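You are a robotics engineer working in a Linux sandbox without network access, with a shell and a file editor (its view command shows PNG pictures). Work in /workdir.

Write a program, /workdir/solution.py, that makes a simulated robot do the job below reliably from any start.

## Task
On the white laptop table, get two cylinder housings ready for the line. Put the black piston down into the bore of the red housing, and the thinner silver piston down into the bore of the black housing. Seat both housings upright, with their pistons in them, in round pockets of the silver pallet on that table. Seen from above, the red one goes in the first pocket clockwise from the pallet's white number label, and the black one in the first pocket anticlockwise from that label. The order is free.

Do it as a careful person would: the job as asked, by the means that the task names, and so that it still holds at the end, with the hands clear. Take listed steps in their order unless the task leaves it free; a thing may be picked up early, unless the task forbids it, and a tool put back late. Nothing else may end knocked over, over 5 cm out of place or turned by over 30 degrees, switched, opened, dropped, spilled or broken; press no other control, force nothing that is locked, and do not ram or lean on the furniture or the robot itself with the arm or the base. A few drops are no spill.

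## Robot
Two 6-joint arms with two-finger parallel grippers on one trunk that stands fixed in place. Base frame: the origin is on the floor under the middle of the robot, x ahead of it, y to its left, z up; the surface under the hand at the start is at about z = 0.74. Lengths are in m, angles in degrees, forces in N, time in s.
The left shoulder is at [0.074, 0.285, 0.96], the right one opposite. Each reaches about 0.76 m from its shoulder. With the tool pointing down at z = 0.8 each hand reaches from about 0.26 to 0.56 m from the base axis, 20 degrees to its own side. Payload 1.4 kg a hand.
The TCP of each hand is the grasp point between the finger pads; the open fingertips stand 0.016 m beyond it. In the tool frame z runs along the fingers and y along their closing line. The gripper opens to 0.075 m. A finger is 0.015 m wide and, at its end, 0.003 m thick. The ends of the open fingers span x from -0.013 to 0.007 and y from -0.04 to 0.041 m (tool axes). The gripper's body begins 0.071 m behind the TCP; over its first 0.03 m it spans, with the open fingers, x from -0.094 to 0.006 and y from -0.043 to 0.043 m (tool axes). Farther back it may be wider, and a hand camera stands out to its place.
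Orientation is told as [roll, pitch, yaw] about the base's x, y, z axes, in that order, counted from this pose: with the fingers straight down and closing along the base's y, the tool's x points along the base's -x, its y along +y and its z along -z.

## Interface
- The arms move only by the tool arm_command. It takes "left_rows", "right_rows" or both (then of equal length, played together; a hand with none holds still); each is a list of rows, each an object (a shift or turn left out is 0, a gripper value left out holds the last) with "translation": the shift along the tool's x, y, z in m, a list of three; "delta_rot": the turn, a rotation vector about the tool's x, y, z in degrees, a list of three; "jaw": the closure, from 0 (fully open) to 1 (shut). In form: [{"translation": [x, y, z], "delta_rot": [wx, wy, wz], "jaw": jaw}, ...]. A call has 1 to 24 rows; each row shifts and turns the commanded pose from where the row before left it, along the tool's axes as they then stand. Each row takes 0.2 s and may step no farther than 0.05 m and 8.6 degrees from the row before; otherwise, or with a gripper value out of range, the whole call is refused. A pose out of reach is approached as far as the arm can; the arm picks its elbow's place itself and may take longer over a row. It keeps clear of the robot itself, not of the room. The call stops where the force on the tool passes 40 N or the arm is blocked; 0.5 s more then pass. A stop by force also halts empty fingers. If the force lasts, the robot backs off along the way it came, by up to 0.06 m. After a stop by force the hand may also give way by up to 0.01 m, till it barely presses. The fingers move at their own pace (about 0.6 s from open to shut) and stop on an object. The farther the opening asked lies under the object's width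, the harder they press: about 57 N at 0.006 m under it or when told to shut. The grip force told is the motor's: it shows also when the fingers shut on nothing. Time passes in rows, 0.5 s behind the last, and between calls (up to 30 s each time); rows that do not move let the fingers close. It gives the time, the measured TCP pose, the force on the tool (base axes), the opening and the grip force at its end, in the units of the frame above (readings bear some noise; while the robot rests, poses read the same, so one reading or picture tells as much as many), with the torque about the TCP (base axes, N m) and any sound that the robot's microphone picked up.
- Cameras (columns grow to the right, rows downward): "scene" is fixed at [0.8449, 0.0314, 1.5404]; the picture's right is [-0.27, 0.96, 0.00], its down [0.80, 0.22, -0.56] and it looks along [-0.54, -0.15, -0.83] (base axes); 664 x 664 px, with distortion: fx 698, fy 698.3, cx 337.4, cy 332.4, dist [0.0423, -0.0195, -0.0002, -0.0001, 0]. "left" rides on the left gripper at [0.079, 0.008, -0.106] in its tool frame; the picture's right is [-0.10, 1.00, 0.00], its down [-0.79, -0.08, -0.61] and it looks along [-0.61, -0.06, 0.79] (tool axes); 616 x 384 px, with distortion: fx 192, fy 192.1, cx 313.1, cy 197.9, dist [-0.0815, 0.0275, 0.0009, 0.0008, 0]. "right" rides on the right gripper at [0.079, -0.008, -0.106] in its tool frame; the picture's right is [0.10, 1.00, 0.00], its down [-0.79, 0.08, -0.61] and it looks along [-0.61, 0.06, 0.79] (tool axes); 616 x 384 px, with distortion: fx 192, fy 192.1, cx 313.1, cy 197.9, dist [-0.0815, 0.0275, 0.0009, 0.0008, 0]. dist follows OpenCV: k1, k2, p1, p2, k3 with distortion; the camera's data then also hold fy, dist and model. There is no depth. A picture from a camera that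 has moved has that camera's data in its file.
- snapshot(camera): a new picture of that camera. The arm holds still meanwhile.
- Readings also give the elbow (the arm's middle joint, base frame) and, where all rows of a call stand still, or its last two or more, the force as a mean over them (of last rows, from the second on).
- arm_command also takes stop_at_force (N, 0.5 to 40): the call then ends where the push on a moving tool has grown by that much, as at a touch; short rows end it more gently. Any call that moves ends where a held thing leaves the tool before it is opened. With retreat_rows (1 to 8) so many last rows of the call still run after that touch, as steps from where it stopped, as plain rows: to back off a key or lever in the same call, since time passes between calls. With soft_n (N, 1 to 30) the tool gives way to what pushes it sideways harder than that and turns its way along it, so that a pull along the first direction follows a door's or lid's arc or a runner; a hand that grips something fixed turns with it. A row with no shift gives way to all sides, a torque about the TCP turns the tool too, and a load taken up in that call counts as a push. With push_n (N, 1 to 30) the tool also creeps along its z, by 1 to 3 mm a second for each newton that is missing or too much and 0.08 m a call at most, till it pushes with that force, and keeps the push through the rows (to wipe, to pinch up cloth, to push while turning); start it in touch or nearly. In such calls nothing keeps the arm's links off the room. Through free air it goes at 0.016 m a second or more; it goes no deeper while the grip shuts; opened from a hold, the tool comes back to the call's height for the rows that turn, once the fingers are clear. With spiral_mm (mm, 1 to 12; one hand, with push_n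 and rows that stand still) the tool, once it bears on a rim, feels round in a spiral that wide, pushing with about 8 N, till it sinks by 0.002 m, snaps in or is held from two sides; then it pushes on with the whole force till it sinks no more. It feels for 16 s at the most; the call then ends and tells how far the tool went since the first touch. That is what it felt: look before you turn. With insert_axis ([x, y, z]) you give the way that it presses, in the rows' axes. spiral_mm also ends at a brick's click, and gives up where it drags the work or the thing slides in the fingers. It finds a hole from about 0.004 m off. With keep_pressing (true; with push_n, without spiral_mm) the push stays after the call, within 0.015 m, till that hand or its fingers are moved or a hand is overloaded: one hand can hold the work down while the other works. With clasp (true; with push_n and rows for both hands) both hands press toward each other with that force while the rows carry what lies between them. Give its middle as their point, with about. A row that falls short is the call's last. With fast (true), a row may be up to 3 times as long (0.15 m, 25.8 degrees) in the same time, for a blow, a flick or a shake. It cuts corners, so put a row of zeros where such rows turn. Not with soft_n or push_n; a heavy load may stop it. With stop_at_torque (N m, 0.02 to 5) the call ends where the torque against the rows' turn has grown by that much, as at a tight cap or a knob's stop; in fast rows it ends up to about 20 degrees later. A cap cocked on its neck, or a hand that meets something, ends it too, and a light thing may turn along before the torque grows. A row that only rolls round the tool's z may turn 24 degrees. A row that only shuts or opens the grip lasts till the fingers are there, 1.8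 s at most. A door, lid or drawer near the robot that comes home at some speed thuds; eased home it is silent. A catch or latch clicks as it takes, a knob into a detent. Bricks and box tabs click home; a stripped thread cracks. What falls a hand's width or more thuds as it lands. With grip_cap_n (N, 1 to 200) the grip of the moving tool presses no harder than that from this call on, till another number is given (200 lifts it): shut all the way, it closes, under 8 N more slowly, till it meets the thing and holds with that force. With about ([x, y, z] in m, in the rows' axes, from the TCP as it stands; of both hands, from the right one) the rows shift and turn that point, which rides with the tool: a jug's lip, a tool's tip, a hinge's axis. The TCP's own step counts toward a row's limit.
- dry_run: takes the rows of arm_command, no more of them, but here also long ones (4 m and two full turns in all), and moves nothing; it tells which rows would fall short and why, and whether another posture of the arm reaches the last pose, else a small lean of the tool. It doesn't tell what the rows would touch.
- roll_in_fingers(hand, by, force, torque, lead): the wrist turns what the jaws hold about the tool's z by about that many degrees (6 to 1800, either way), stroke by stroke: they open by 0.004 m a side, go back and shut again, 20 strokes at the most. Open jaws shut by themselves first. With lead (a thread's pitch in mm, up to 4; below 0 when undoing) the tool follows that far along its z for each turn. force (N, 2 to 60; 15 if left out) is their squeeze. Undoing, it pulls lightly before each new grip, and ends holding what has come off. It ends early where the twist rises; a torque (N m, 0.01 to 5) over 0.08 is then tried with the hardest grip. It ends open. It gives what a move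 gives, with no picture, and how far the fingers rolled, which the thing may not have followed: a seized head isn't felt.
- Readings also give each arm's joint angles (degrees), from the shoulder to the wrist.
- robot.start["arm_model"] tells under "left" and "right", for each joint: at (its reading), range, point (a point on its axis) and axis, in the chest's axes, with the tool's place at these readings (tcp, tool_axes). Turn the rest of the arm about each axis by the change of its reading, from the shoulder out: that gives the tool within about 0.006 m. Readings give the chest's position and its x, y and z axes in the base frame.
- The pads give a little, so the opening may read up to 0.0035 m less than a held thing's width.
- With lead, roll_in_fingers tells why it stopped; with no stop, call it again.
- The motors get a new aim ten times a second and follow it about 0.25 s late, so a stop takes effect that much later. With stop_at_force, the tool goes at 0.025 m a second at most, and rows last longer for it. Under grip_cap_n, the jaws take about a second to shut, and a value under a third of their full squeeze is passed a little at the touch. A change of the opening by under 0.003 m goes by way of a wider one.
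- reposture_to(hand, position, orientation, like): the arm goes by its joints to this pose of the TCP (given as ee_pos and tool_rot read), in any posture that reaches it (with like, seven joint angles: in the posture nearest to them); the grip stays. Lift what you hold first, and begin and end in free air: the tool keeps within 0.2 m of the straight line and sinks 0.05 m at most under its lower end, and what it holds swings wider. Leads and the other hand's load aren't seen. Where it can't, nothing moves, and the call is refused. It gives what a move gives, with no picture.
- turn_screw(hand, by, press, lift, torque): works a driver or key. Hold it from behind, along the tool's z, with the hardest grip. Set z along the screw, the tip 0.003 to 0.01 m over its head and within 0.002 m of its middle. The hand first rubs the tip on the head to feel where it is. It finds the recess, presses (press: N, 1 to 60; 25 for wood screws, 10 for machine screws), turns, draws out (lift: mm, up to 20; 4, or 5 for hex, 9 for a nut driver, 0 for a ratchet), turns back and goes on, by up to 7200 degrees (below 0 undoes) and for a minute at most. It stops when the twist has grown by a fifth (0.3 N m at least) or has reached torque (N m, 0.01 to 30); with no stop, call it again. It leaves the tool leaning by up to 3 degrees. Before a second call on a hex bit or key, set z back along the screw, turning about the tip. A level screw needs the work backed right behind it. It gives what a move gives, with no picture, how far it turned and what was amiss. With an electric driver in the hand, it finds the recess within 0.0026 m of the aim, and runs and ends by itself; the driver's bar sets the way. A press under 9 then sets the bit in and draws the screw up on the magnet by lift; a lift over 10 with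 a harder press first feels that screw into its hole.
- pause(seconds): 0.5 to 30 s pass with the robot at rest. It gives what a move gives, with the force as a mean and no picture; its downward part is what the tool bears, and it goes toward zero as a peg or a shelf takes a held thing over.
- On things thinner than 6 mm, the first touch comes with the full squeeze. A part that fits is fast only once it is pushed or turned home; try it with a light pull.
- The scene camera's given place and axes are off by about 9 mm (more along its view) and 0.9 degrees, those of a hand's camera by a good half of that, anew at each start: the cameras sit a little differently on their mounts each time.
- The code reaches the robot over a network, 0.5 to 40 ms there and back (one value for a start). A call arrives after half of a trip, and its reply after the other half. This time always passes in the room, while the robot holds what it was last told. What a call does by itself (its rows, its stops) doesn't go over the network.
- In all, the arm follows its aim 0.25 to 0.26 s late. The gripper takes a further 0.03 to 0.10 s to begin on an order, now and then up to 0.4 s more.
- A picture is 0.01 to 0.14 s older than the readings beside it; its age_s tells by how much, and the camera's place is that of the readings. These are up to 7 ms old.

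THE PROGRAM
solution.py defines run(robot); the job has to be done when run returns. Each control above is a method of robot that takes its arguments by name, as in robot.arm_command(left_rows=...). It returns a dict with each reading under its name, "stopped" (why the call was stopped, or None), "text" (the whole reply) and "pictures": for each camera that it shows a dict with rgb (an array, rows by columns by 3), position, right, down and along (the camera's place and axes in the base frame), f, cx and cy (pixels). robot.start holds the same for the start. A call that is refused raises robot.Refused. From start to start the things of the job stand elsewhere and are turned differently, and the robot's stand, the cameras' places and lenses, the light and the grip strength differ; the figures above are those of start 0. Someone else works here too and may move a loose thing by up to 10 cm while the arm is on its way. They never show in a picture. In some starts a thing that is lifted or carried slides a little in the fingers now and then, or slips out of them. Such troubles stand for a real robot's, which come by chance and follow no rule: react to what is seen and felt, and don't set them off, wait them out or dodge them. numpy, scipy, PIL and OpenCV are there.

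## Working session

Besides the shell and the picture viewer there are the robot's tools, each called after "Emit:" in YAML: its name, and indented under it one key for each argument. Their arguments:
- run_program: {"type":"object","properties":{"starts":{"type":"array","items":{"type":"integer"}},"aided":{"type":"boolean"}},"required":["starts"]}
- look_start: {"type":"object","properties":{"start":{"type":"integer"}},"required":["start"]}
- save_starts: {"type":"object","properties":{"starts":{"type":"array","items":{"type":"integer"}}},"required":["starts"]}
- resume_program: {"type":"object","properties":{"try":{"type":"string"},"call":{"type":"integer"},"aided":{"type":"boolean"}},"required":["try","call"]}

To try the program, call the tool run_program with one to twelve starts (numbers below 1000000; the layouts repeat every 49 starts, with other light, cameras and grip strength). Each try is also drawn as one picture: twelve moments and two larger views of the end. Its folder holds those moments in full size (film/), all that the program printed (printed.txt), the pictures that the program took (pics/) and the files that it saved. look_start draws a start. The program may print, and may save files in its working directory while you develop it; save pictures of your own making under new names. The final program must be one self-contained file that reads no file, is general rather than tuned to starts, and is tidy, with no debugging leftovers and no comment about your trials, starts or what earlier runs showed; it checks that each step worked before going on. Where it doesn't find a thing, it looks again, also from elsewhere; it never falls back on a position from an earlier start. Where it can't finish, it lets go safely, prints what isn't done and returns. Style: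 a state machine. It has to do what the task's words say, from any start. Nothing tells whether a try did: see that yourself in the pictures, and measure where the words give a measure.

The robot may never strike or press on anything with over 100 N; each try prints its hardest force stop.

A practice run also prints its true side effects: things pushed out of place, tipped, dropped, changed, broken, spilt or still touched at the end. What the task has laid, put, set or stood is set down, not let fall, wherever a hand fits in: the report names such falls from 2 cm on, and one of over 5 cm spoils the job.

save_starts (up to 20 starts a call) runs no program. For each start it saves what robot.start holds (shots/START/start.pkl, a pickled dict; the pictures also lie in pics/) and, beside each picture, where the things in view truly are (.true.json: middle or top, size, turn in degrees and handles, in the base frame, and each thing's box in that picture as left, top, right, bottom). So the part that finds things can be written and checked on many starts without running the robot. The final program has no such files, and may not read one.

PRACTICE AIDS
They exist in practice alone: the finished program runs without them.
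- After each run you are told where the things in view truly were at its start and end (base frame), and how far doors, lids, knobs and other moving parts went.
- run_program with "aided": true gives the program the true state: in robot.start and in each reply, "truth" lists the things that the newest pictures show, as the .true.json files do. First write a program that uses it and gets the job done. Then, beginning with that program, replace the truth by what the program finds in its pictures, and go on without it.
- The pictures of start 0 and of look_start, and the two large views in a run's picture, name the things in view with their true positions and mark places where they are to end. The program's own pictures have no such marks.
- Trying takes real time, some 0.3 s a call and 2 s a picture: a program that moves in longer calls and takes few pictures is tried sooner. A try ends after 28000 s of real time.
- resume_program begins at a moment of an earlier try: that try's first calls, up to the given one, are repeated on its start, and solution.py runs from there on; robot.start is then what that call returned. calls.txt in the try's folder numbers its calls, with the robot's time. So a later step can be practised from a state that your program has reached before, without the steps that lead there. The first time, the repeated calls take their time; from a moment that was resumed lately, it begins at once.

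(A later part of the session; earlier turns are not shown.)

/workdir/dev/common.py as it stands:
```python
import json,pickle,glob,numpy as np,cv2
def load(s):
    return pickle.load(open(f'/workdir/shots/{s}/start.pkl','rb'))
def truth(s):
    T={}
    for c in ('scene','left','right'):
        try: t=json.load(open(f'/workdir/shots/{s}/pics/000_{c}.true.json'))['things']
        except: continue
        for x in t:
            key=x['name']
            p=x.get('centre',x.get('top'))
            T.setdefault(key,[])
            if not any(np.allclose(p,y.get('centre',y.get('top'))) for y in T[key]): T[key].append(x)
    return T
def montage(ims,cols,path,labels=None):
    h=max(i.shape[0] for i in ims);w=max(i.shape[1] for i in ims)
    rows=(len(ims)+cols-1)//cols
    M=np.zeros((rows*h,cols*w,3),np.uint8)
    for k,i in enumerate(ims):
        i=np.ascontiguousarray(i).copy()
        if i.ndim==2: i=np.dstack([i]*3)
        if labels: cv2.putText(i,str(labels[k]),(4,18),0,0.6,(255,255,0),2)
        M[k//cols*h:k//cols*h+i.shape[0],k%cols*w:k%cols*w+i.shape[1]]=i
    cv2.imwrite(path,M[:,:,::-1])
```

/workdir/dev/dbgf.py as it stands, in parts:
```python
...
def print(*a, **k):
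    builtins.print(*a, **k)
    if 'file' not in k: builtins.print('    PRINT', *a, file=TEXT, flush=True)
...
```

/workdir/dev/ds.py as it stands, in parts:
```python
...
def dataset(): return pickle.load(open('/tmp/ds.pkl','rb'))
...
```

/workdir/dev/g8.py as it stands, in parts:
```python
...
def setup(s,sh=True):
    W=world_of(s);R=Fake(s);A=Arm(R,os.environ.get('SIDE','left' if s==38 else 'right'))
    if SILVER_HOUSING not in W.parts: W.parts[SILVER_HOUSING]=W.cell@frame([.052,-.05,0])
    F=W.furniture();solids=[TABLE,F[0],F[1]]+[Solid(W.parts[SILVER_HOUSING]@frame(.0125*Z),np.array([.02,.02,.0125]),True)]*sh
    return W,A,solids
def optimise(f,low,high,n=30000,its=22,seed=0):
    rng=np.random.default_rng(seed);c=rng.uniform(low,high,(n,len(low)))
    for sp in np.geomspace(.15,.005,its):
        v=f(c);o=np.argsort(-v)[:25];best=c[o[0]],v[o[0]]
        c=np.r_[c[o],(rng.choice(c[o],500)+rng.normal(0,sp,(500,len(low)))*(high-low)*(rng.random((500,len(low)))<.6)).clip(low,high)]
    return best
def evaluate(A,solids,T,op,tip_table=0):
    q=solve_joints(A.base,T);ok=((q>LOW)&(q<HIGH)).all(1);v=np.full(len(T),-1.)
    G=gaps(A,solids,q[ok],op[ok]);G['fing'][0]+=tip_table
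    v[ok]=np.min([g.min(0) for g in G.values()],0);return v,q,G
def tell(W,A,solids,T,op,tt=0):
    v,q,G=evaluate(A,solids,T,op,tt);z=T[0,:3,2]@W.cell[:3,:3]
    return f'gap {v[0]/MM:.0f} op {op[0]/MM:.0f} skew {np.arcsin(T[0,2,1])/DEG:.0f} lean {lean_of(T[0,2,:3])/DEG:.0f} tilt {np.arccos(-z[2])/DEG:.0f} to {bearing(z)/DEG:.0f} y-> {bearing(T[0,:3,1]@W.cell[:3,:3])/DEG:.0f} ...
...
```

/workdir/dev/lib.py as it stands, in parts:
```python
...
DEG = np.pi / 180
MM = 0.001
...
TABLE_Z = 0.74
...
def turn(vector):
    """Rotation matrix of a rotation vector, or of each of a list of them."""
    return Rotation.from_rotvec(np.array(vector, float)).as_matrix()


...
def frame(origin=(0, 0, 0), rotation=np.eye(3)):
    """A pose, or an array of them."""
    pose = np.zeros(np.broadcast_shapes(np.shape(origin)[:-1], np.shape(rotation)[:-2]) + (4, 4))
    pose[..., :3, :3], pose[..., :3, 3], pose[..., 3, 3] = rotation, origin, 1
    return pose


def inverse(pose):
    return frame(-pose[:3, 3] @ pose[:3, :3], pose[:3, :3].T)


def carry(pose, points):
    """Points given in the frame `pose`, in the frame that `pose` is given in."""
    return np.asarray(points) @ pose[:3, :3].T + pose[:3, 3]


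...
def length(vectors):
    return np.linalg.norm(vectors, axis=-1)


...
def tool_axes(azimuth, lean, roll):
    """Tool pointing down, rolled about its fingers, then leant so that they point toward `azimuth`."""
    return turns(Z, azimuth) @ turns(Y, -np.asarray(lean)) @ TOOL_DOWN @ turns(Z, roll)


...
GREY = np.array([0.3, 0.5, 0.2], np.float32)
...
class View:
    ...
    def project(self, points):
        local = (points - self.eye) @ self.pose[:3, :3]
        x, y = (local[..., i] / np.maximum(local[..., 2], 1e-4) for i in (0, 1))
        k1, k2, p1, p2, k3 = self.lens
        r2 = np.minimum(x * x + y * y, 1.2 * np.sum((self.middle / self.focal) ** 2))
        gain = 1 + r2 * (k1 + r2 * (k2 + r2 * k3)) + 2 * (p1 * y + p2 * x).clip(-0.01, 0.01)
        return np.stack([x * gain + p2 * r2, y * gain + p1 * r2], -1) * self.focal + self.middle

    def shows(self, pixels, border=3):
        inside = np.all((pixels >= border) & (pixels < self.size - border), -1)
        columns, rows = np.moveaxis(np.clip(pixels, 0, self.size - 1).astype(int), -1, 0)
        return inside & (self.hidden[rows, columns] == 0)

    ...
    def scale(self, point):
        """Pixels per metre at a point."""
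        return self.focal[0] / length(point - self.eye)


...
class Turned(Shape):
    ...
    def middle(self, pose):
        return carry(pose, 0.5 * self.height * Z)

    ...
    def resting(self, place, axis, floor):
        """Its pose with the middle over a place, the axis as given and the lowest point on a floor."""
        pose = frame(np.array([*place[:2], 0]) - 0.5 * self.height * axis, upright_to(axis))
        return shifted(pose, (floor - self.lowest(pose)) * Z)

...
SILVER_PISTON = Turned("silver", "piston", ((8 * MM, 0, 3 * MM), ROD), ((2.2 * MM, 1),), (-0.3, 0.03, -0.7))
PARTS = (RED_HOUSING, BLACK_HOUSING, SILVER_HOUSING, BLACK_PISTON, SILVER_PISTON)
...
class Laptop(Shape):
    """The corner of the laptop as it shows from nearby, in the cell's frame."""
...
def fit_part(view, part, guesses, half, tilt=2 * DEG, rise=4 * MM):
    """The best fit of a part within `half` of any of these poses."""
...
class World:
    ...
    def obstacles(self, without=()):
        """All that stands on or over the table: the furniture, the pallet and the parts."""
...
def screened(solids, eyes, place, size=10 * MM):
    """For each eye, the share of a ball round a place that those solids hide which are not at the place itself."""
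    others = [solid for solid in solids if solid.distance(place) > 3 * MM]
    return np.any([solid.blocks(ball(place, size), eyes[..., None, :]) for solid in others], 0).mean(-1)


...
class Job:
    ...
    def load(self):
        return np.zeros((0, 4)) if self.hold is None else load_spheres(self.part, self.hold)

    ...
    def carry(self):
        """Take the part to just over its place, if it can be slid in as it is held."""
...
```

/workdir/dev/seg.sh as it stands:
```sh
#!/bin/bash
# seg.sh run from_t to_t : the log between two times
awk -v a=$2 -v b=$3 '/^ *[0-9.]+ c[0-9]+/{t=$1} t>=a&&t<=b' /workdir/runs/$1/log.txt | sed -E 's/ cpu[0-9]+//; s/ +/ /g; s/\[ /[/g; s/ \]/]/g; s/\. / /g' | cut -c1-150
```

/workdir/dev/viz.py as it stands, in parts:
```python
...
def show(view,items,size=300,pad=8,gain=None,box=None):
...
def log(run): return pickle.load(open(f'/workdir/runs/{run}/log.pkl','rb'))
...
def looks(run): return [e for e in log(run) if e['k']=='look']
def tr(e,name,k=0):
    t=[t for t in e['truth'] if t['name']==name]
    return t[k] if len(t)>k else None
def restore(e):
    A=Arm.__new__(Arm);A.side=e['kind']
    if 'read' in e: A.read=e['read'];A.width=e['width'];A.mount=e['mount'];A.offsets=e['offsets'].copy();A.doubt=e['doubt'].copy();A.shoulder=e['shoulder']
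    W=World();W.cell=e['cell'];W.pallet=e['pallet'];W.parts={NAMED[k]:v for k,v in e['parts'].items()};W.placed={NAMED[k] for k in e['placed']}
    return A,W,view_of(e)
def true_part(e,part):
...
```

```bash
cd /workdir/dev; cat > g9.py <<'E'
from g8 import *
s=int(sys.argv[1])
for ang in (125,112,100,85):
    Laptop.lid=frame(29 * MM * Z, turn(ang * DEG * X))
    W,A,solids=setup(s,True)
    for c in ([-31,-41],[-65,-65],[-50,-90]) if s==5 else ([-37,-59],):
        pose=W.cell@frame(np.r_[c,0]*MM)
        def T_of(c):
            ax=tool_axes(*c[:,:3].T);return frame(carry(pose,.021*Z)-ax@np.array([0,0,.012]),ax)
        f=lambda c:evaluate(A,solids,T_of(c),np.full(len(c),.022))[0]-(np.abs(T_of(c)[:,2,1])>np.sin(35*DEG))
        b,v=optimise(f,np.radians([-200,0,-200]),np.radians([200,85,200]));print(s,ang,c,tell(W,A,solids,T_of(b[None]),np.array([.022])),flush=True)
E
(python g9.py 5 > /tmp/o5.txt &  python g9.py 38 > /tmp/o38.txt; wait); cat /tmp/o5.txt /tmp/o38.txt
```

```text
5 125 [-31, -41] gap -4 op 22 skew -34 lean -28 tilt 43 to -155 y-> 69 q [ -5  85  27  83  41 -12] fing:sh
5 125 [-65, -65] gap -8 op 22 skew -15 lean 51 tilt 52 to -91 y-> 11 q [-17  38 125 -31  24   1] fing:lid
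5 125 [-50, -90] gap -0 op 22 skew -31 lean 1 tilt 31 to -150 y-> 28 q [-15  81  26  75  31   4] body:lid
5 112 [-31, -41] gap -1 op 22 skew -34 lean -23 tilt 40 to -156 y-> 61 q [-6 85 26 84 38 -8] fing:lid
5 112 [-65, -65] gap 2 op 22 skew -35 lean -7 tilt 36 to -161 y-> 31 q [-14  82  26  81  34   8] body:lid fore:lid
5 112 [-50, -90] gap 7 op 22 skew -35 lean 19 tilt 39 to -146 y-> 3 q [-14  73  42  64  39  24] fing:table body:lid fore:lid
5 100 [-31, -41] gap 5 op 22 skew -29 lean -9 tilt 30 to -162 y-> 36 q [-10  81  26  83  28   5] fing:lid body:lid
5 100 [-65, -65] gap -3 op 22 skew -35 lean -20 tilt 40 to -157 y-> 56 q [-11  79  36  75  38 -10] body:lid
5 100 [-50, -90] gap 4 op 22 skew -2 lean -30 tilt 30 to -154 y-> 113 q [-11  70  52  63  29 -75] fing:sh body:lid fore:lid
5 85 [-31, -41] gap 6 op 22 skew -10 lean -4 tilt 10 to 88 y-> -70 q [-28  62  60  68  -4  89] fore:lid
5 85 [-65, -65] gap 13 op 22 skew -7 lean 0 tilt 7 to 106 y-> -75 q [-31  60  62  65   0  90] fore:lid
5 85 [-50, -90] gap 13 op 22 skew 0 lean 1 tilt 1 to -151 y-> -67 q [-30  61  60  59   1  85] fore:lid
38 125 [-37, -59] gap -9 op 22 skew 12 lean 60 tilt 61 to -144 y-> -60 q [-4 88 26  5  5 17] fing:lid cam:table
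38 112 [-37, -59] gap -9 op 22 skew 35 lean 60 tilt 65 to -157 y-> -86 q [-2 83 42 -9 19 48] fing:lid
38 100 [-37, -59] gap -10 op 22 skew 20 lean 61 tilt 63 to -130 y-> -50 q [ -8  89  26   2 -10  17] fing:lid body:lid cam:table
38 85 [-37, -59] gap -5 op 22 skew -35 lean 56 tilt 63 to -146 y-> -35 q [  0  90  26   2  11 -34] body:lid cam:table
```

```bash
cd /workdir/dev; ./seg.sh 023_start42 241 400 | cut -c1-130; cat v1.py
```

```text
 241.2 c121 carry silver piston r w7.2 q[12 63 53 65 30 -60.]
 241.2 c121 put_aside silver piston r w7.2 q[12 63 53 65 30 -60.]
 252.6 c127 choose silver piston r w23.8 q[57 49 83 58 22 -75.]
 252.6 c127 approach silver piston r w23.8 q[57 49 83 58 22 -75.]
 grasp cost 2.2 lean 35 skew 0 far [0 0 60.] at [344.6 -22.5 740.] tilt 0
 look 31 right
 fit silver piston x1 merit 0.97 sup 0.55 seen 1.00 ev 31 z 737.5 tilt 1.6
 fit silver piston x1 merit 0.97 sup 0.55 seen 1.00 ev 31 z 737.5 tilt 1.6
 fit silver piston x48 merit 0.97 sup 0.55 seen 1.00 ev 32 z 739.4 tilt 1.9
 correct sup 0.55 ev 31 dev [2.7] offs [1.2 -0.5 0.1 -2.8 1.5 1.6 -16.3 -1.3]
 part True moved [5.2 1.4 0.] tilt 0
 look 32 right
 fit silver piston x1 merit 0.85 sup 0.50 seen 1.00 ev 28 z 739.2 tilt 0.9
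 correct sup 0.50 ev 28 dev [1.] offs [1.2 -0.6 0.2 -2.9 1.4 1.6 -16.2 -1.1]
 part True moved [0.8 1.4 0.] tilt 0
 look 33 right
 fit silver piston x1 merit 0.50 sup 0.44 seen 1.00 ev 23 z 741.0 tilt 1.1
 part False moved [0 0 0.] tilt 0
 277.3 c138 search silver piston r w23.8 q[41 21 122 5 -2 -2.]
 look 34 right
 search silver piston floor 0.740 merit 0.91 sup 0.51 [351.5 -19.5 739.3] 1
 discover silver piston True [351 -20.1 740.] 0
 277.3 c139 choose silver piston r w23.8 q[41 21 122 5 -2 -2.]
 277.3 c139 approach silver piston r w23.8 q[41 21 122 5 -2 -2.]
 grasp cost 2.2 lean 50 skew 0 far [0 0 60.] at [351 -20.1 740.] tilt 0
 look 35 right
 fit silver piston x1 merit 0.80 sup 0.53 seen 1.00 ev 31 z 740.7 tilt 1.9
 fit silver piston x1 merit 0.80 sup 0.53 seen 1.00 ev 31 z 740.7 tilt 1.9
 fit silver piston x48 merit 0.77 sup 0.50 seen 1.00 ev 28 z 741.2 tilt 4.0
 correct sup 0.53 ev 31 dev [-0.5] offs [1.2 -0.5 0.3 -2.8 1.5 1.6 -16.2 -1.1]
 part True moved [-2.7 -1.5 0.] tilt 0
 look 36 right
 fit silver piston x1 merit 0.26 sup 0.43 seen 1.00 ev 22 z 739.4 tilt 0.7
 part False moved [0 0 0.] tilt 0
 300.1 c146 search silver piston r w23.8 q[41 17 139 -23 -2 -2.]
 look 37 right
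 search silver piston floor 0.740 merit 0.90 sup 0.44 [345.7 -24 739.4] 0
 discover silver piston True [345.5 -24.1 740.] 0
 303.5 c148 choose silver piston r w23.8 q[41 36 87 50 -1 -1.]
 303.5 c148 approach silver piston r w23.8 q[41 36 87 50 -1 -1.]
 grasp cost 2.2 lean 35 skew 0 far [0 0 60.] at [345.5 -24.1 740.] tilt 0
 look 38 right
 fit silver piston x1 merit 0.96 sup 0.52 seen 1.00 ev 29 z 736.6 tilt 0.8
 fit silver piston x1 merit 0.96 sup 0.52 seen 1.00 ev 29 z 736.6 tilt 0.8
 fit silver piston x48 merit 0.96 sup 0.51 seen 1.00 ev 28 z 738.8 tilt 1.8
 correct sup 0.52 ev 29 dev [3.5] offs [1.2 -0.5 0 -2.8 1.5 1.6 -16.3 -1.3]
 part True moved [4.5 5.6 0.] tilt 0
 look 39 right
 fit silver piston x1 merit 0.81 sup 0.44 seen 1.00 ev 22 z 740.5 tilt 1.1
 correct sup 0.44 ev 22 dev [-0.4] offs [1.2 -0.5 0 -2.8 1.5 1.6 -16.4 -1.3]
 part True moved [-0.3 -0.2 0.] tilt 0
 look 40 right
 fit silver piston x1 merit 0.44 sup 0.41 seen 1.00 ev 20 z 740.5 tilt 1.3
 part False moved [0 0 0.] tilt 0
 325.1 c158 search silver piston r w23.8 q[42 21 122 5 -1 -2.]
 look 41 scene
 search silver piston floor 0.740 merit 0.55 sup 0.22 [479.6 232.3 738.2] 3
 discover silver piston False False False
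 333.0 c161 search silver piston r w23.8 q[-29 -26 96 70 1 0.]
 look 42 right
 search silver piston floor 0.740 merit 0.55 sup 0.22 [544.9 -313.6 738.2] 1
 discover silver piston False False False
 347.9 c164 search silver piston r w23.8 q[11 49 64 60 -2 -1.]
 look 43 right
 search silver piston floor 0.740 merit 0.72 sup 0.36 [692.3 -375.8 737.] 4
 discover silver piston False False False
 360.2 c167 search silver piston r w23.8 q[0 48 63 72 28 86.]
 look 44 right
 search silver piston floor 0.740 merit 0.54 sup 0.32 [767.1 -51.9 745.5] 85
 discover silver piston False False False
 372.8 c170 search silver piston r w23.8 q[17 56 61 25 -1 -1.]
 look 45 right
 search silver piston floor 0.740 merit 0.90 sup 0.46 [345.3 -24.9 740.6] 0
 discover silver piston True [345.5 -24.7 740.] 0
 381.3 c172 choose silver piston r w23.8 q[39 37 87 50 -1 -1.]
 381.3 c172 approach silver piston r w23.8 q[39 37 87 50 -1 -1.]
 grasp cost 2.2 lean 35 skew 0 far [0 0 60.] at [345.5 -24.7 740.] tilt 0
 look 46 right
 fit silver piston x1 merit 0.92 sup 0.53 seen 1.00 ev 29 z 737.0 tilt 1.2
 fit silver piston x1 merit 0.92 sup 0.53 seen 1.00 ev 29 z 737.0 tilt 1.2
 fit silver piston x48 merit 0.92 sup 0.54 seen 1.00 ev 31 z 739.9 tilt 2.1
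 correct sup 0.53 ev 29 dev [3.2] offs [1.2 -0.5 0.1 -2.8 1.5 1.6 -16.3 -1.3]
 part True moved [4.1 5.2 0.] tilt 0
 look 47 right
 fit silver piston x1 merit 0.83 sup 0.49 seen 1.00 ev 27 z 740.1 tilt 1.0
 correct sup 0.49 ev 27 dev [0.1] offs [1.2 -0.5 0.1 -2.8 1.5 1.6 -16.3 -1.3]
 part True moved [-0.3 1.1 0.] tilt 0
 look 48 right
 fit silver piston x1 merit 0.58 sup 0.45 seen 1.00 ev 24 z 740.4 tilt 0.6
 part True moved [0.1 -0.1 0.] tilt 0
 399.4 c180 grip silver piston r w23.8 q[42 30 125 -7 -1 -1.]
 grasp error (tool) [1.3 0.7 -0.6]
# v1.py run:look:part ... zoom on a part
from viz import *
import sys
ims=[];lab=[]
for a in sys.argv[1:]:
    run,n,*w=a.split(':');e=looks(run)[int(n)];A,W,v=restore(e)
    part={'r':RED_HOUSING,'b':BLACK_HOUSING,'s':SILVER_HOUSING,'bp':BLACK_PISTON,'sp':SILVER_PISTON}[w[0]] if w else NAMED[e['part']]
    pose=W.parts.get(part) if part in W.parts else A.tool@e['hold'] if e['hold'] is not None else W.seat(part)
    c=part.middle(pose);uv=v.project(c);half=.04*v.scale(c)
    im=show(v,[(RodEnd(SILVER_PISTON),pose@frame(-9*Z))],size=300,box=(*uv,half))
    ims.append(im[::-1,::-1]);lab.append(a[4:]+' '+e['state'][:4])
montage(ims,4,'/tmp/a.png',lab)
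```

```bash
cd /workdir/dev; python v1.py 023_start42:31 023_start42:33 023_start42:35 023_start42:36 023_start42:39 023_start42:40 023_start42:48 023_start42:43; ./seg.sh 023_start46 214 440 | grep -v "floor 0.7[68]" | cut -c1-120
```

```text
 214.4 c138 choose black piston r w12.3 q[46 50 67 30 -1 -2.]
 214.4 c138 examine silver piston r w12.3 q[46 50 67 30 -1 -2.]
 look 32 right
 fit silver piston x1 merit 1.02 sup 0.48 seen 1.00 ev 25 z 738.3 tilt 1.4
 fit silver piston x1 merit 1.02 sup 0.48 seen 1.00 ev 25 z 738.3 tilt 1.4
 fit silver piston x48 merit 1.02 sup 0.48 seen 1.00 ev 25 z 741.1 tilt 2.8
 correct sup 0.48 ev 25 dev [1.9] offs [-0.4 -0 0.2 1.3 1.1 2.4 -12.7 -7.7]
 part True moved [-19.2 -6.8 0.] tilt 0
 fit silver housing x1 merit 0.53 sup 0.24 seen 1.00 ev 5 z 737.5 tilt 0.9
 laptop moved [-16.1 -8.2 -0.]
 226.3 c141 choose silver piston r w12.3 q[-10 43 65 61 22 66.]
 226.3 c141 approach silver piston r w12.3 q[-10 43 65 61 22 66.]
 grasp cost 14.5 lean -20 skew -21 far [52.8 85.1 38.6] at [495.6 -497.4 740.] tilt 0
 look 33 right
 fit silver piston x1 merit 0.37 sup 0.37 seen 1.00 ev 14 z 740.5 tilt 2.8
 fit silver piston x1 merit 0.37 sup 0.37 seen 1.00 ev 14 z 740.5 tilt 2.8
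 fit silver piston x48 merit 0.38 sup 0.22 seen 1.00 ev 2 z 749.6 tilt 104.8
 part False moved [0 0 0.] tilt 0
 265.2 c146 search silver piston r w24.2 q[3 65 56 50 33 -51.]
 look 34 right
 discover silver piston False False False
 265.2 c147 search silver piston r w24.2 q[3 65 56 50 33 -51.]
 look 35 right
 search silver piston floor 0.740 merit 0.91 sup 0.46 [494.2 -495.7 738.4] 2
 discover silver piston True [494.4 -494.3 740.] 0
 279.7 c150 choose silver piston r w24.2 q[-12 41 71 58 23 66.]
 279.7 c150 examine silver piston r w24.2 q[-12 41 71 58 23 66.]
 look 36 right
 fit silver piston x1 merit 0.92 sup 0.47 seen 1.00 ev 24 z 740.0 tilt 2.5
 fit silver piston x1 merit 0.92 sup 0.47 seen 1.00 ev 24 z 740.0 tilt 2.5
 fit silver piston x48 merit 0.81 sup 0.38 seen 1.00 ev 17 z 750.6 tilt 114.4
 correct sup 0.47 ev 24 dev [0.3] offs [-0.5 0.1 0.2 1.2 1 2.4 -13 -7.4]
 part True moved [-0.1 0.5 0.] tilt 0
 fit silver housing x1 merit 0.61 sup 0.26 seen 1.00 ev 8 z 735.3 tilt 2.3
 laptop moved [-0.9 2.9 -0.1]
 287.4 c152 choose silver piston r w24.2 q[-14 41 67 62 18 65.]
 287.4 c152 approach silver piston r w24.2 q[-14 41 67 62 18 65.]
 grasp cost 14.2 lean -21 skew -21 far [72.4 73.8 37.7] at [494.3 -493.8 740.] tilt 0
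 look 37 right
 fit silver piston x1 merit 0.44 sup 0.38 seen 1.00 ev 15 z 739.5 tilt 2.9
 fit silver piston x1 merit 0.44 sup 0.38 seen 1.00 ev 15 z 739.5 tilt 2.9
 fit silver piston x48 merit 0.39 sup 0.20 seen 1.00 ev 0 z 749.7 tilt 99.0
 part False moved [0 0 0.] tilt 0
 326.4 c157 search silver piston r w24.2 q[1 63 56 45 29 -48.]
 look 38 scene
 search silver piston floor 0.740 merit 0.60 sup 0.51 [512.9 -490.7 738.7] 3
 discover silver piston True [514.8 -490.7 740.] 0
 335.1 c160 choose silver piston r w24.2 q[-30 -25 94 70 0 -0.]
 335.1 c160 examine silver piston r w24.2 q[-30 -25 94 70 0 -0.]
 look 39 right
 fit silver piston x1 merit 0.17 sup 0.36 seen 1.00 ev 14 z 739.4 tilt 1.4
 fit silver piston x1 merit 0.17 sup 0.36 seen 1.00 ev 14 z 739.4 tilt 1.4
 fit silver piston x48 merit 0.37 sup 0.26 seen 1.00 ev 4 z 756.4 tilt 89.1
 part False moved [0 0 0.] tilt 0
 351.5 c162 search silver piston r w24.2 q[-11 35 79 49 19 49.]
 look 40 right
 search silver piston floor 0.740 merit 0.58 sup 0.27 [528.8 -398.1 751.3] 97
 discover silver piston False False False
 357.2 c164 search silver piston r w24.2 q[3 38 81 49 -1 -1.]
 look 41 right
 search silver piston floor 0.740 merit 0.90 sup 0.45 [494 -495.9 737.9] 2
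 discover silver piston True [494 -493.9 740.] 0
 367.2 c166 choose silver piston r w24.2 q[-11 38 76 56 22 67.]
 367.2 c166 examine silver piston r w24.2 q[-11 38 76 56 22 67.]
 look 42 right
 fit silver piston x1 merit 0.88 sup 0.39 seen 1.00 ev 17 z 739.2 tilt 1.6
 fit silver piston x1 merit 0.88 sup 0.39 seen 1.00 ev 17 z 739.2 tilt 1.6
 fit silver piston x48 merit 0.92 sup 0.43 seen 1.00 ev 20 z 741.6 tilt 5.6
 correct sup 0.39 ev 17 dev [1.] offs [-0.5 0.1 0.2 1.2 1 2.4 -13.1 -7.4]
 part True moved [0.8 0.4 0.] tilt 0
 fit silver housing x1 merit 0.51 sup 0.23 seen 1.00 ev 4 z 732.5 tilt 1.7
 laptop moved [0.5 0.3 0.1]
 377.0 c168 choose silver piston r w24.2 q[-11 39 73 58 23 67.]
 377.0 c168 approach silver piston r w24.2 q[-11 39 73 58 23 67.]
 grasp cost 14.5 lean -20 skew -22 far [62 86.3 57.2] at [494.7 -493.5 740.] tilt 0
 look 43 right
 fit silver piston x1 merit 0.68 sup 0.36 seen 1.00 ev 14 z 741.0 tilt 3.2
 fit silver piston x1 merit 0.68 sup 0.36 seen 1.00 ev 14 z 741.0 tilt 3.2
 fit silver piston x48 merit 0.56 sup 0.31 seen 1.00 ev 9 z 743.4 tilt 20.1
 correct sup 0.36 ev 14 dev [-2.9 2.8 -0.6] offs [-0.4 0.1 0.6 1.3 0.8 2.2 -14.2 -5.5]
 part True moved [0.1 -0.1 0.] tilt 0
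 fit silver housing x1 merit 0.54 sup 0.26 seen 1.00 ev 7 z 735.2 tilt 2.5
 look 44 right
 fit silver piston x1 merit 0.03 sup 0.03 seen 1.00 ev -14 z 740.0 tilt 0.1
 part None moved [0 0 0.] tilt 0
 look 45 right
 fit silver piston x1 merit 0.02 sup 0.03 seen 0.74 ev -10 z 740.3 tilt 0.4
 part None moved [0 0 0.] tilt 0
 423.3 c178 grip silver piston r w24.1 q[-9 68 55 54 29 -45.]
 grasp error (tool) [0.8 1.2 2.]
 430.3 c184 examine silver piston r w24.0 q[4 65 53 49 40 -44.]
 look 46 right
 fit silver piston x1 merit -0.17 sup 0.11 seen 1.00 ev -8 z 740.3 tilt 1.9
 fit silver piston x1 merit -0.17 sup 0.11 seen 1.00 ev -8 z 740.3 tilt 1.9
 fit silver piston x48 merit 0.44 sup 0.22 seen 1.00 ev 2 z 748.6 tilt 96.7
 part False moved [0 0 0.] tilt 0
 438.0 c187 search silver piston r w24.0 q[-11 40 71 60 23 67.]
 look 47 right
 discover silver piston False False False
```

View /tmp/a.png

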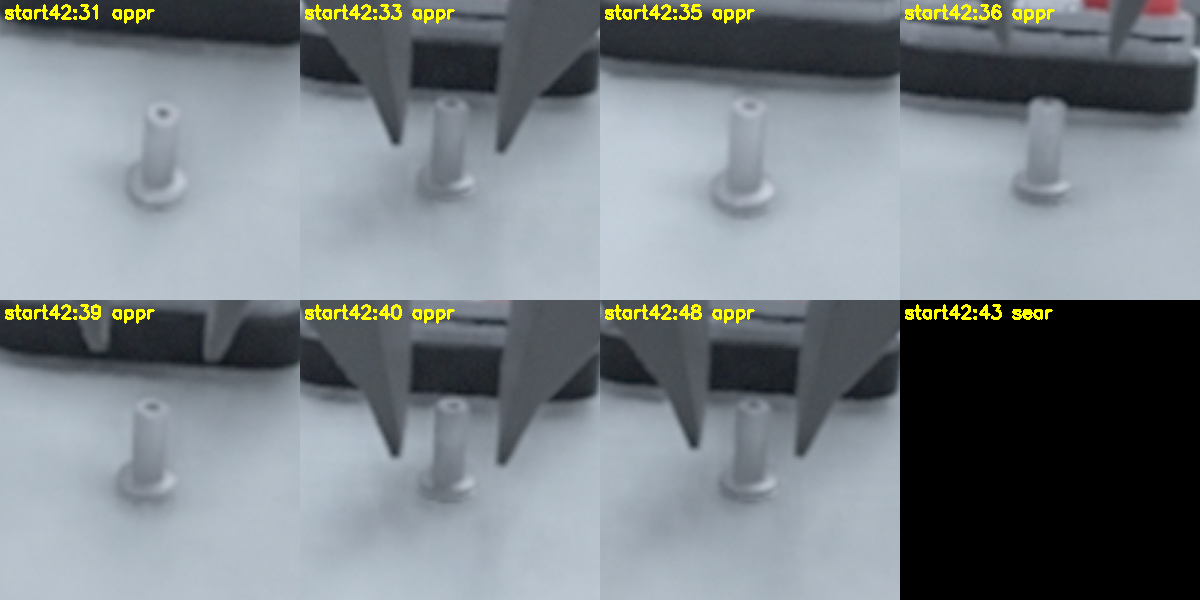

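```bash
cd /workdir/dev; python v1.py 023_start46:32 023_start46:33 023_start46:37 023_start46:39 023_start46:42 023_start46:43 023_start46:44 023_start46:46; sed -n 1,200p src/20_edges.py; cat ds.py sp5.py | head -70
```

```text
# ---------------------------------------------------------------- pictures and outline fitting
# An outline is an array of edge samples: point, tangent, outward normal and the sign of the
# step in brightness along that normal (0 where either may show).

GREY = np.array([0.3, 0.5, 0.2], np.float32)
GAMMA = 2.2
BLEED_SPREAD = 0.15             # pixels by which cameras differ in how far they shift edges to the bright side
CHANCE = 0.2                    # share of an outline that finds some edge wherever it is put


def camera_pose(picture):
    axes = np.array([picture["right"], picture["down"], picture["along"]]).T
    left, _, right = np.linalg.svd(axes)
    return frame(picture["position"], left @ right)


class View:
    """A picture with its lens and the camera's pose; `hidden` marks what the fingers cover."""

    def __init__(self, picture, pose):
        self.rgb = picture["rgb"].astype(np.float32)
        self.pose = pose
        self.focal = np.array([picture["f"], picture["fy"]])
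        self.middle = np.array([picture["cx"], picture["cy"]])
        self.lens = np.array(picture["dist"], float)
        self.size = np.array(self.rgb.shape[1::-1])
        self.hidden = np.zeros(self.rgb.shape[:2], np.uint8)
        self.smoothed = functools.cache(lambda channel: cv2.GaussianBlur(self.rgb @ np.float32(channel), (0, 0), 0.8))

    def light(self):
        return (self.rgb / 255) ** GAMMA

    @property
    def eye(self):
        return self.pose[:3, 3]

    def project(self, points):
        local = (points - self.eye) @ self.pose[:3, :3]
        x, y = (local[..., i] / np.maximum(local[..., 2], 1e-4) for i in (0, 1))
        k1, k2, p1, p2, k3 = self.lens
        r2 = np.minimum(x * x + y * y, 1.2 * np.sum((self.middle / self.focal) ** 2))
        gain = 1 + r2 * (k1 + r2 * (k2 + r2 * k3)) + 2 * (p1 * y + p2 * x).clip(-0.01, 0.01)
        return np.stack([x * gain + p2 * r2, y * gain + p1 * r2], -1) * self.focal + self.middle

    def shows(self, pixels, border=3):
        inside = np.all((pixels >= border) & (pixels < self.size - border), -1)
        columns, rows = np.moveaxis(np.clip(pixels, 0, self.size - 1).astype(int), -1, 0)
        return inside & (self.hidden[rows, columns] == 0)

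    def hide(self, corners):
        """Mark what a convex body with these corners covers."""
        pixels = np.round(self.project(corners).clip(-2000, 2000)).astype(np.int32)
        self.hidden = cv2.fillConvexPoly(self.hidden.copy(), cv2.convexHull(pixels), 1)

    def without(self, parts):
        """A copy of the view in which these parts, given with their poses, are hidden too."""
        view = copy.copy(self)
        for part, pose in parts:
            part.hide(view, pose)
        return view

    def scale(self, point):
        """Pixels per metre at a point."""
        return self.focal[0] / length(point - self.eye)


def sample(image, pixels, method=cv2.INTER_LINEAR):
    """The image's values at any array of pixels."""
    listed = np.clip(pixels, -1e4, 1e4).astype(np.float32).reshape(-1, 2)
    rows = np.resize(listed, (len(listed) // 256 + 1, 256, 2))
    values = cv2.remap(image, rows, None, method, borderMode=cv2.BORDER_REPLICATE).reshape(-1, *image.shape[2:])
    return values[:len(listed)].reshape(pixels.shape[:-1] + image.shape[2:])


def ring(radius, z, count, sign, centre=(0, 0)):
    out = heading((np.arange(count) + 0.5) * 2 * np.pi / count)
    return np.c_[radius * out + [*centre, z], np.cross(Z, out), out, np.full(count, sign)]


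def circles(radius, *heights):
    """Points round the z axis at these heights."""
    return np.vstack([ring(radius, z, 20, 0)[:, :3] for z in heights])


def line(start, end, count, out, sign):
    start, end = np.array(start, float), np.array(end, float)
    points = start + np.outer((np.arange(count) + 0.5) / count, end - start)
    return np.c_[points, np.tile([*unit(end - start), *out, sign], (count, 1))]


def polygon(corners, spacing, sign):
    """Level polygon through corners given anticlockwise."""
    corners = np.c_[corners, np.zeros(len(corners))]
    return np.vstack([line(a, b, max(2, int(length(b - a) / spacing)), np.cross(unit(b - a), Z), sign)
                      for a, b in zip(corners, np.roll(corners, -1, 0))])


def placed_outline(pose, edges):
    """An outline given in the frame `pose`, in the frame that `pose` is given in."""
    return np.c_[carry(pose, edges[:, :3]), edges[:, 3:6] @ pose[:3, :3].T, edges[:, 6:9] @ pose[:3, :3].T, edges[:, 9]]


def in_picture(view, edges, pose):
    """Edge samples as points in the room, as pixels, and as unit normals in the picture."""
    points, *directions = np.split(placed_outline(pose, edges)[:, :9], 3, axis=1)
    pixels = view.project(points)
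    along, out = (view.project(points + 1e-4 * direction) - pixels for direction in directions)
    normals = unit(along)[:, ::-1] * [1, -1]
    return points, pixels, normals * np.sign(np.sum(normals * out, 1))[:, None]


def nearest_steps(light, pixels, normals, signs, reach):
    """Offset along each normal to the most telling step in brightness, and that step's signed height.

    The lens blurs light, not pixel values, so a step's middle is sought in linear light.
    """
    offsets = np.arange(-reach - 1.5, reach + 1.6, 0.5)
    rays = pixels[:, None] + offsets[:, None] * normals[:, None]
    sideways = (normals[:, ::-1] * [0.7, -0.7])[:, None]
    profile = sum(sample(light, rays + k * sideways, cv2.INTER_CUBIC) for k in (-1, 0, 1)) / 3
    shown = 255 * profile.clip(0) ** (1 / GAMMA)
    slope, height = profile[:, 2:] - profile[:, :-2], shown[:, 3:-1] - shown[:, 1:-3]
    slope = np.where(signs[:, None] == 0, np.abs(slope), slope * signs[:, None])
    before, peak, after, offsets = slope[:, :-2], slope[:, 1:-1], slope[:, 2:], offsets[2:-2]
    merit = np.abs(height) * ((peak >= before) & (peak >= after) & (peak > 0)) * np.exp(-0.5 * (offsets / reach) ** 2)
    best = (np.arange(len(pixels)), merit.argmax(1))
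    bend = np.minimum((before - 2 * peak + after)[best], -1e-9)
    found = merit[best] > 0
    return found * (offsets[best[1]] + 0.25 * (before - after)[best] / bend), found * height[best]


@dataclass
class Fit:
    pose: np.ndarray
    covariance: np.ndarray      # of a twist of the pose
    support: float              # share of the visible samples that lie on an edge
    seen: float                 # share of the samples that are visible
    evidence: float             # samples on an edge, beyond what chance would give
    merit: float = 0.0          # of a part's fit: about 1 where the part shows as clearly as it usually does


def fit_outline(view, shape, guess, spread, axes=np.eye(3), reach=4.0):
    """Pose at which a shape's outline lies on the picture's edges.

    `spread` says how far the pose may be from the guess, along and about `axes`.
    """
    light = view.light @ shape.channel
    basis = block_diag(axes, axes, 1)
    prior = basis @ np.diag(np.r_[spread, BLEED_SPREAD] ** -2.0) @ basis.T
    pose = guess
    for reach in (reach, reach, 0.5 * reach + 0.75, 1.5, 1.5, 1.5):
        edges = shape.outline(carry(inverse(pose), view.eye))
        points, pixels, normals = in_picture(view, edges, pose)
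        offsets, steps = nearest_steps(light, pixels, normals, edges[:, 9], reach)
        visible = view.shows(pixels)
        trust = visible * steps ** 2 / (steps ** 2 + shape.faint ** 2)
        moves = np.array([axis + 0 * points for axis in np.eye(3)] + [np.cross(axis, points - pose[:3, 3]) for axis in np.eye(3)])
        slopes = np.c_[np.sum((view.project(points + 1e-5 * moves) - pixels) * normals, -1).T / 1e-5, np.sign(steps)]
        change, pull = np.zeros(7), prior @ np.r_[twist_between(pose, guess), shape.bleed]
        for tolerance in np.array([1, 0.5, 0.25, 0.25, 0.25]) * reach:
            weights = trust / (1 + ((offsets - slopes @ change) / tolerance) ** 2)
            information = slopes.T @ (slopes * weights[:, None]) / 0.5 ** 2 + prior
            change = np.linalg.solve(information, slopes.T @ (weights * offsets) / 0.5 ** 2 + pull)
        pose = twisted(pose, change[:6])
    found, count = weights.sum(), visible.sum()
    return Fit(pose, np.linalg.inv(information)[:6, :6], found / max(count, 1), visible.mean(), found - CHANCE * count)


def best_shift(view, shape, guess, shifts):
    """The guess moved by that one of the shifts at which its outline meets the most edges."""
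    image = view.smoothed(tuple(shape.channel))
    edges = shape.outline(carry(inverse(guess), view.eye))
    points, _, normals = in_picture(view, edges, guess)
    pixels = view.project(points + shifts[:, None])
    steps = sample(image, pixels + normals) - sample(image, pixels - normals)
    steps = np.where(edges[:, 9] == 0, 0.5 * np.abs(steps), steps * edges[:, 9])
    scores = np.sum((np.tanh(steps / (3 * shape.faint)) - CHANCE) * view.shows(pixels), 1)
    return shifted(guess, shifts[scores.argmax()]), scores.max()
"""dataset: every logged hand look with the true places of parts, mapped into the program's world frame"""
from viz import *
import glob,sys
def build():
    D=[]
    for run in [r.split('/')[-2] for r in sorted(glob.glob('/workdir/runs/*/log.pkl'))]:
        if int(run[:3])<12: continue
        L=[e for e in looks(run) if e.get('cell') is not None and e.get('truth')]
        if not L: continue
        last={};M=None
        for e in L:
            if run=='017_start8' and e['n']>51: continue
            t=tr(e,'carrier pallet')
            if M is None and t and e['pallet'] is not None: M=e['pallet']@inverse(frame([*t['centre'][:2],.781],turn(t['yaw']*DEG*Z)))
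            if M is None: continue
            now={}
            for p in PARTS:
                t=true_part(e,p)
                if t: last[str(p)]=now[str(p)]=(carry(M,t['centre']),t['tilt'])
            D.append(dict(run=run,n=e['n'],now=now,last=dict(last),e=e))
    pickle.dump(D,open('/tmp/ds.pkl','wb'));print(len(D))
def dataset(): return pickle.load(open('/tmp/ds.pkl','rb'))
if __name__=='__main__': build()
from sp4 import *
SH={'silver piston':[0,-.29,0,-.3,.05,-.7],'black piston':[0,-1,-.9,-1,-1,-1],'black housing':[0,-1,-1,0,0,-1],'red housing':[0,1,1,1,1,1]}
def feats(f):
    P=NAMED[f['part']];B,rgb,pix=layers(getview(f),P,f['pose']);g=np.log(rgb@GREY+10)
    if P.colour=='red': g=np.log((rgb[:,0]+10)/(rgb[:,1]+10))
    if P.colour=='black': g=np.minimum(g,np.median(g[B[:,0]>.9])+.1) if (B[:,0]>.9).any() else g
    t=B@SH[f['part']];A=np.c_[np.ones(len(g)),pix-pix.mean(0)] if P.shiny else np.ones((len(g),1))
    r=lambda x:x-A@np.linalg.lstsq(A,x,rcond=None)[0]
    g2,t2=r(g),r(t);ncc=g2@t2/length(g2)/length(t2);gain=g2@t2/(t2@t2)
    c=np.linalg.lstsq(np.r_[np.c_[B,A[:,1:]],np.c_[-np.ones(5),np.eye(5),np.zeros((5,A.shape[1]-1))]],np.r_[g,np.zeros(5)],rcond=None)[0];res=g-np.c_[B,A[:,1:]]@c
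    chroma=np.log(rgb+10);chroma=(chroma-chroma.mean(1,keepdims=True)).std(0).max()
    return [f['sup'],ncc,gain,1-res.var()/g2.var(),res.std(),chroma]
out={}
for name in ('silver piston','black piston','black housing','red housing'):
    print(name,'sup ncc gain R2 res chroma')
    for lab,S in (('true',[f for f in T if f['part']==name and f['sup']>.25]),('false up',[f for f in F if f['part']==name and f['kind']=='up']),('false other',[f for f in F if f['part']==name and f['kind']=='other'])):
        if not S: continue
        M=np.array([feats(f) for f in S]);out[name,lab]=(S,M)
        print(' ',lab,len(S));print(np.percentile(M,[1,5,25,50] if lab=='true' else [50,90,97,100],0))
pickle.dump(out,open('/tmp/sp5.pkl','wb'))
```

View /tmp/a.png

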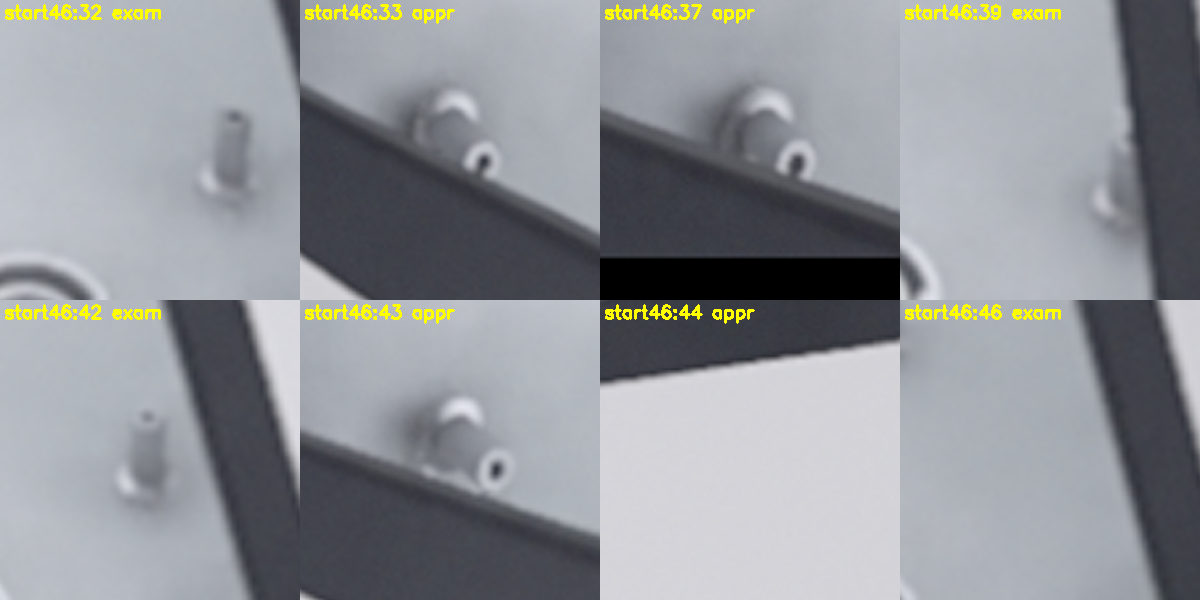

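```bash
cd /workdir/dev; python ds.py; cat > sq.py <<'E'
from ds import *
import lib
P=SILVER_PISTON
def dark_hidden(view,place,ratio=.5):
    size=int(7*MM*view.scale(place))|1;size=max(size,5)
    grey=view.smoothed(tuple(GREY))
    bright=cv2.blur(cv2.dilate(cv2.erode(grey,np.ones((size,size),np.uint8)),np.ones((4*size,4*size),np.uint8)),(size,size))
    dark=cv2.morphologyEx(np.uint8(grey<ratio*bright),cv2.MORPH_OPEN,np.ones((size,size),np.uint8))
    v=copy.copy(view);v.hidden=view.hidden|cv2.dilate(dark,np.ones((5,5),np.uint8));return v
if __name__=='__main__':
    D=dataset();k=int(sys.argv[1]);out=[]
    for d in D[k::2]:
        e=d['e']
        if 'silver piston' not in d['now'] or (e['part']=='silver piston' and e['hold'] is not None): continue
        c,tilt=d['now']['silver piston']
        if c[2]>.76 or tilt>5: continue
        A,W,v=restore(e)
        if e['kind']!='scene' and e['state'] in('calibrate',): continue
        if not v.shows(v.project(c),10) or (e['kind']!='scene' and length(c-v.eye)>.3): continue
        pose=P.resting(c,Z,TABLE_Z);scr=screened(W.obstacles([P]),v.eye,c,8*MM)
        if scr>.7: continue
        f0=fit_part(v,P,[pose],14*MM);f1=fit_part(dark_hidden(v,c),P,[pose],14*MM)
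        out.append((d['run'],d['n'],e['state'],e['part'],scr,f0.merit,f1.merit,f1.seen,f1.support,length(f0.pose[:3,3]-f1.pose[:3,3])/MM))
    pickle.dump(out,open(f'/tmp/sq{k}.pkl','wb'))
E
(python sq.py 0 & python sq.py 1; wait); python - <<'E'
import pickle,numpy as np
o=sum((pickle.load(open(f'/tmp/sq{k}.pkl','rb')) for k in (0,1)),[]);print(len(o))
M=np.array([x[4:] for x in o]);print(np.percentile(M[:,1:3],[1,3,5,10,25,50],0).round(2))
for x in sorted(o):
    if x[3]=='silver piston' and min(x[5],x[6])<.6 or x[6]<x[5]-.15: print(x[0],x[1],x[2][:4],x[3][:8],np.round(x[4:],2))
E
```

```text
bash: 10668 Killed                     python ds.py
Traceback (most recent call last):
  File "/workdir/dev/sq.py", line 11, in <module>
    D=dataset();k=int(sys.argv[1]);out=[]
  File "/workdir/dev/ds.py", line 22, in dataset
    def dataset(): return pickle.load(open('/tmp/ds.pkl','rb'))
                          ~~~~~~~~~~~^^^^^^^^^^^^^^^^^^^^^^^^^^
EOFError: Ran out of input
Traceback (most recent call last):
  File "/workdir/dev/sq.py", line 11, in <module>
    D=dataset();k=int(sys.argv[1]);out=[]
  File "/workdir/dev/ds.py", line 22, in dataset
    def dataset(): return pickle.load(open('/tmp/ds.pkl','rb'))
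                          ~~~~~~~~~~~^^^^^^^^^^^^^^^^^^^^^^^^^^
EOFError: Ran out of input
Traceback (most recent call last):
  File "<stdin>", line 2, in <module>
  File "<stdin>", line 2, in <genexpr>
FileNotFoundError: [Errno 2] No such file or directory: '/tmp/sq0.pkl'
```

```bash
cd /workdir/dev; rm -f /tmp/ds.pkl; df -h /workdir /tmp | cat; free -g | head -2; du -sh ../runs; cat > ds.py <<'E'
"""dataset: every logged hand look with the true places of parts, mapped into the program's world frame"""
from viz import *
import glob,sys
def dataset(k=0,of=1,first=14):
    runs=[r.split('/')[-2] for r in sorted(glob.glob('/workdir/runs/*/log.pkl'))]
    for run in [r for r in runs if int(r[:3])>=first][k::of]:
        L=[e for e in looks(run) if e.get('cell') is not None and e.get('truth')]
        last={};M=None
        for e in L:
            if run=='017_start8' and e['n']>51: continue
            t=tr(e,'carrier pallet')
            if (M is None or e['state'] in('align','inspect')) and t and e['pallet'] is not None: M=e['pallet']@inverse(frame([*t['centre'][:2],.781],turn(t['yaw']*DEG*Z)))
            if M is None: continue
            now={}
            for p in PARTS:
                t=true_part(e,p)
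                if t: last[str(p)]=now[str(p)]=(carry(M,t['centre']),t['tilt'])
            yield dict(run=run,n=e['n'],now=now,last=dict(last),e=e)
E
sed -i 's/D=dataset();k=int(sys.argv\[1\]);out=\[\]/k=int(sys.argv[1]);out=[]/; s/for d in D\[k::2\]/for d in dataset(k,2)/; s/14\*MM/22*MM/g' sq.py
cat > sq2.py <<'E'
import pickle,numpy as np
o=sum((pickle.load(open(f'/tmp/sq{k}.pkl','rb')) for k in (0,1)),[]);print(len(o))
M=np.array([x[4:] for x in o if x[3]=='silver piston']);print(len(M),np.percentile(M[:,1:3],[1,3,5,10,25,50],0).round(2).T)
for x in sorted(o):
    if x[3]=='silver piston' and min(x[5],x[6])<.6 or x[6]<x[5]-.15: print(x[0],x[1],x[2][:4],x[3][:8],np.round(x[4:],2))
E
(python sq.py 0 & python sq.py 1; wait); python sq2.py
```

```text
Filesystem      Size  Used Avail Use% Mounted on
/dev/vda        252G  8.1G   74G  10% /
/dev/vda        252G  8.1G   74G  10% /
               total        used        free      shared  buff/cache   available
Mem:               3           0           3           0           0           3
5.2G	../runs
591
257 [[0.37 0.46 0.51 0.54 0.82 0.96]
 [0.48 0.53 0.54 0.68 0.86 0.96]]
017_start44 18 appr silver p [0.5  0.51 0.51 1.   0.2  0.  ]
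017_start44 19 sear silver p [0.5  0.53 0.53 1.   0.21 0.  ]
017_start44 21 appr silver p [0.5  0.48 0.48 1.   0.19 0.  ]
017_start44 23 appr silver p [0.5  0.39 0.39 1.   0.29 0.  ]
017_start44 28 appr silver p [0.67 0.48 0.57 0.75 0.36 3.05]
017_start8 24 appr silver p [0.17 0.6  0.6  1.   0.31 0.  ]
018_start17 4 appr black ho [ 0.67  0.43  0.2   0.31  0.28 26.96]
018_start17 18 sear silver p [0.   0.54 0.54 1.   0.52 0.  ]
018_start17 19 sear silver p [0.   0.53 0.53 1.   0.53 0.  ]
018_start17 20 sear silver p [0.   0.54 0.54 1.   0.53 0.  ]
018_start17 119 sear black ho [ 0.    0.48  0.2   0.1   0.78 16.92]
018_start17 122 sear black ho [ 0.    0.37  0.07  0.11  0.41 16.19]
018_start17 125 sear black ho [ 0.    0.41  0.17  0.09  0.81 17.52]
018_start17 137 sear black ho [ 0.    0.28  0.03  0.12  0.21 29.8 ]
018_start17 143 sear black ho [ 0.    0.35  0.06  0.09  0.48 16.67]
018_start17 155 sear black ho [0.   0.32 0.11 0.19 0.28 7.47]
018_start17 161 sear black ho [0.   0.33 0.13 0.25 0.29 7.66]
020_start14 27 appr silver p [0.   0.57 0.89 0.89 0.37 2.36]
020_start17 4 appr black ho [0.67 0.42 0.13 0.23 0.22 1.84]
020_start17 6 appr black ho [0.67 0.42 0.18 0.23 0.2  4.06]
020_start17 21 sear silver p [0.   0.53 0.53 1.   0.52 0.  ]
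020_start17 22 sear silver p [0.5  0.43 0.53 0.33 0.62 0.35]
020_start46 26 appr silver p [0.   0.54 0.73 0.73 0.43 5.74]
020_start46 27 sear silver p [0.   0.52 0.74 0.72 0.45 2.71]
021_start11 29 appr silver p [0.17 0.52 0.84 0.48 0.57 7.16]
021_start11 33 appr silver p [0.17 0.48 0.82 0.51 0.56 5.07]
021_start11 38 appr silver p [0.5  0.54 0.54 0.29 0.62 6.24]
021_start11 41 appr silver p [0.17 0.6  0.87 0.52 0.56 8.32]
021_start11 42 appr silver p [ 0.5   0.52  0.21  0.55  0.3  22.11]
021_start18 20 appr silver p [0.   0.59 0.59 1.   0.46 0.  ]
021_start18 21 appr silver p [0.   0.59 0.59 1.   0.42 0.  ]
023_start17 4 appr black ho [ 0.67  0.41  0.09  0.31  0.25 29.56]
023_start17 6 appr black ho [0.67 0.41 0.18 0.23 0.14 7.37]
023_start17 18 sear silver p [0.   0.54 0.54 1.   0.53 0.  ]
023_start17 19 sear silver p [0.   0.53 0.53 1.   0.53 0.  ]
023_start17 20 sear silver p [0.   0.53 0.53 1.   0.52 0.  ]
023_start17 35 sear silver p [0.   0.49 0.49 1.   0.52 0.  ]
023_start17 56 sear silver p [0.   0.49 0.49 1.   0.53 0.  ]
023_start30 20 appr silver p [0.   0.91 0.62 0.37 0.61 3.14]
023_start42 33 appr silver p [0.   0.56 0.76 0.99 0.44 0.07]
023_start42 36 appr silver p [0.   0.26 0.94 0.63 0.57 5.17]
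023_start42 40 appr silver p [0.   0.44 0.81 0.93 0.43 1.41]
023_start42 48 appr silver p [0.   0.58 0.82 0.94 0.45 0.34]
023_start46 33 appr silver p [0.   0.37 0.67 0.62 0.38 0.64]
023_start46 34 sear silver p [0.   0.38 0.68 0.62 0.41 0.9 ]
023_start46 37 appr silver p [0.   0.44 0.7  0.52 0.49 1.39]
023_start46 39 exam silver p [0.   0.17 0.62 0.4  0.56 0.2 ]
```

```bash
cd /workdir/dev; cat > sq3.py <<'E'
from sq import *
ims=[];lab=[]
for a in sys.argv[1:]:
    run,n=a.split(':');L=looks(run);e=L[int(n)];A,W,v=restore(e)
    M=None
    for x in L[:int(n)+1]:
        t=x.get('truth') and tr(x,'carrier pallet')
        if t and x['pallet'] is not None and (M is None or x['state'] in('align','inspect')): M=x['pallet']@inverse(frame([*t['centre'][:2],.781],turn(t['yaw']*DEG*Z)))
    c=carry(M,true_part(e,P)['centre']);pose=P.resting(c,Z,TABLE_Z);m=dark_hidden(v,c);f=fit_part(m,P,[pose],22*MM)
    box=(*v.project(P.middle(f.pose)),.03*v.scale(c))
    ims.append(show(m,[(P,f.pose)],size=250,box=box)[::-1,::-1]);lab.append(a[4:]+f' {f.merit:.2f}')
montage(ims,5,'/tmp/a.png',lab)
E
python sq3.py 017_start44:18 017_start44:23 017_start8:24 023_start17:18 021_start11:29 021_start11:42 021_start18:20 023_start30:20 023_start42:36 020_start46:26
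```

```text
(no output)
```

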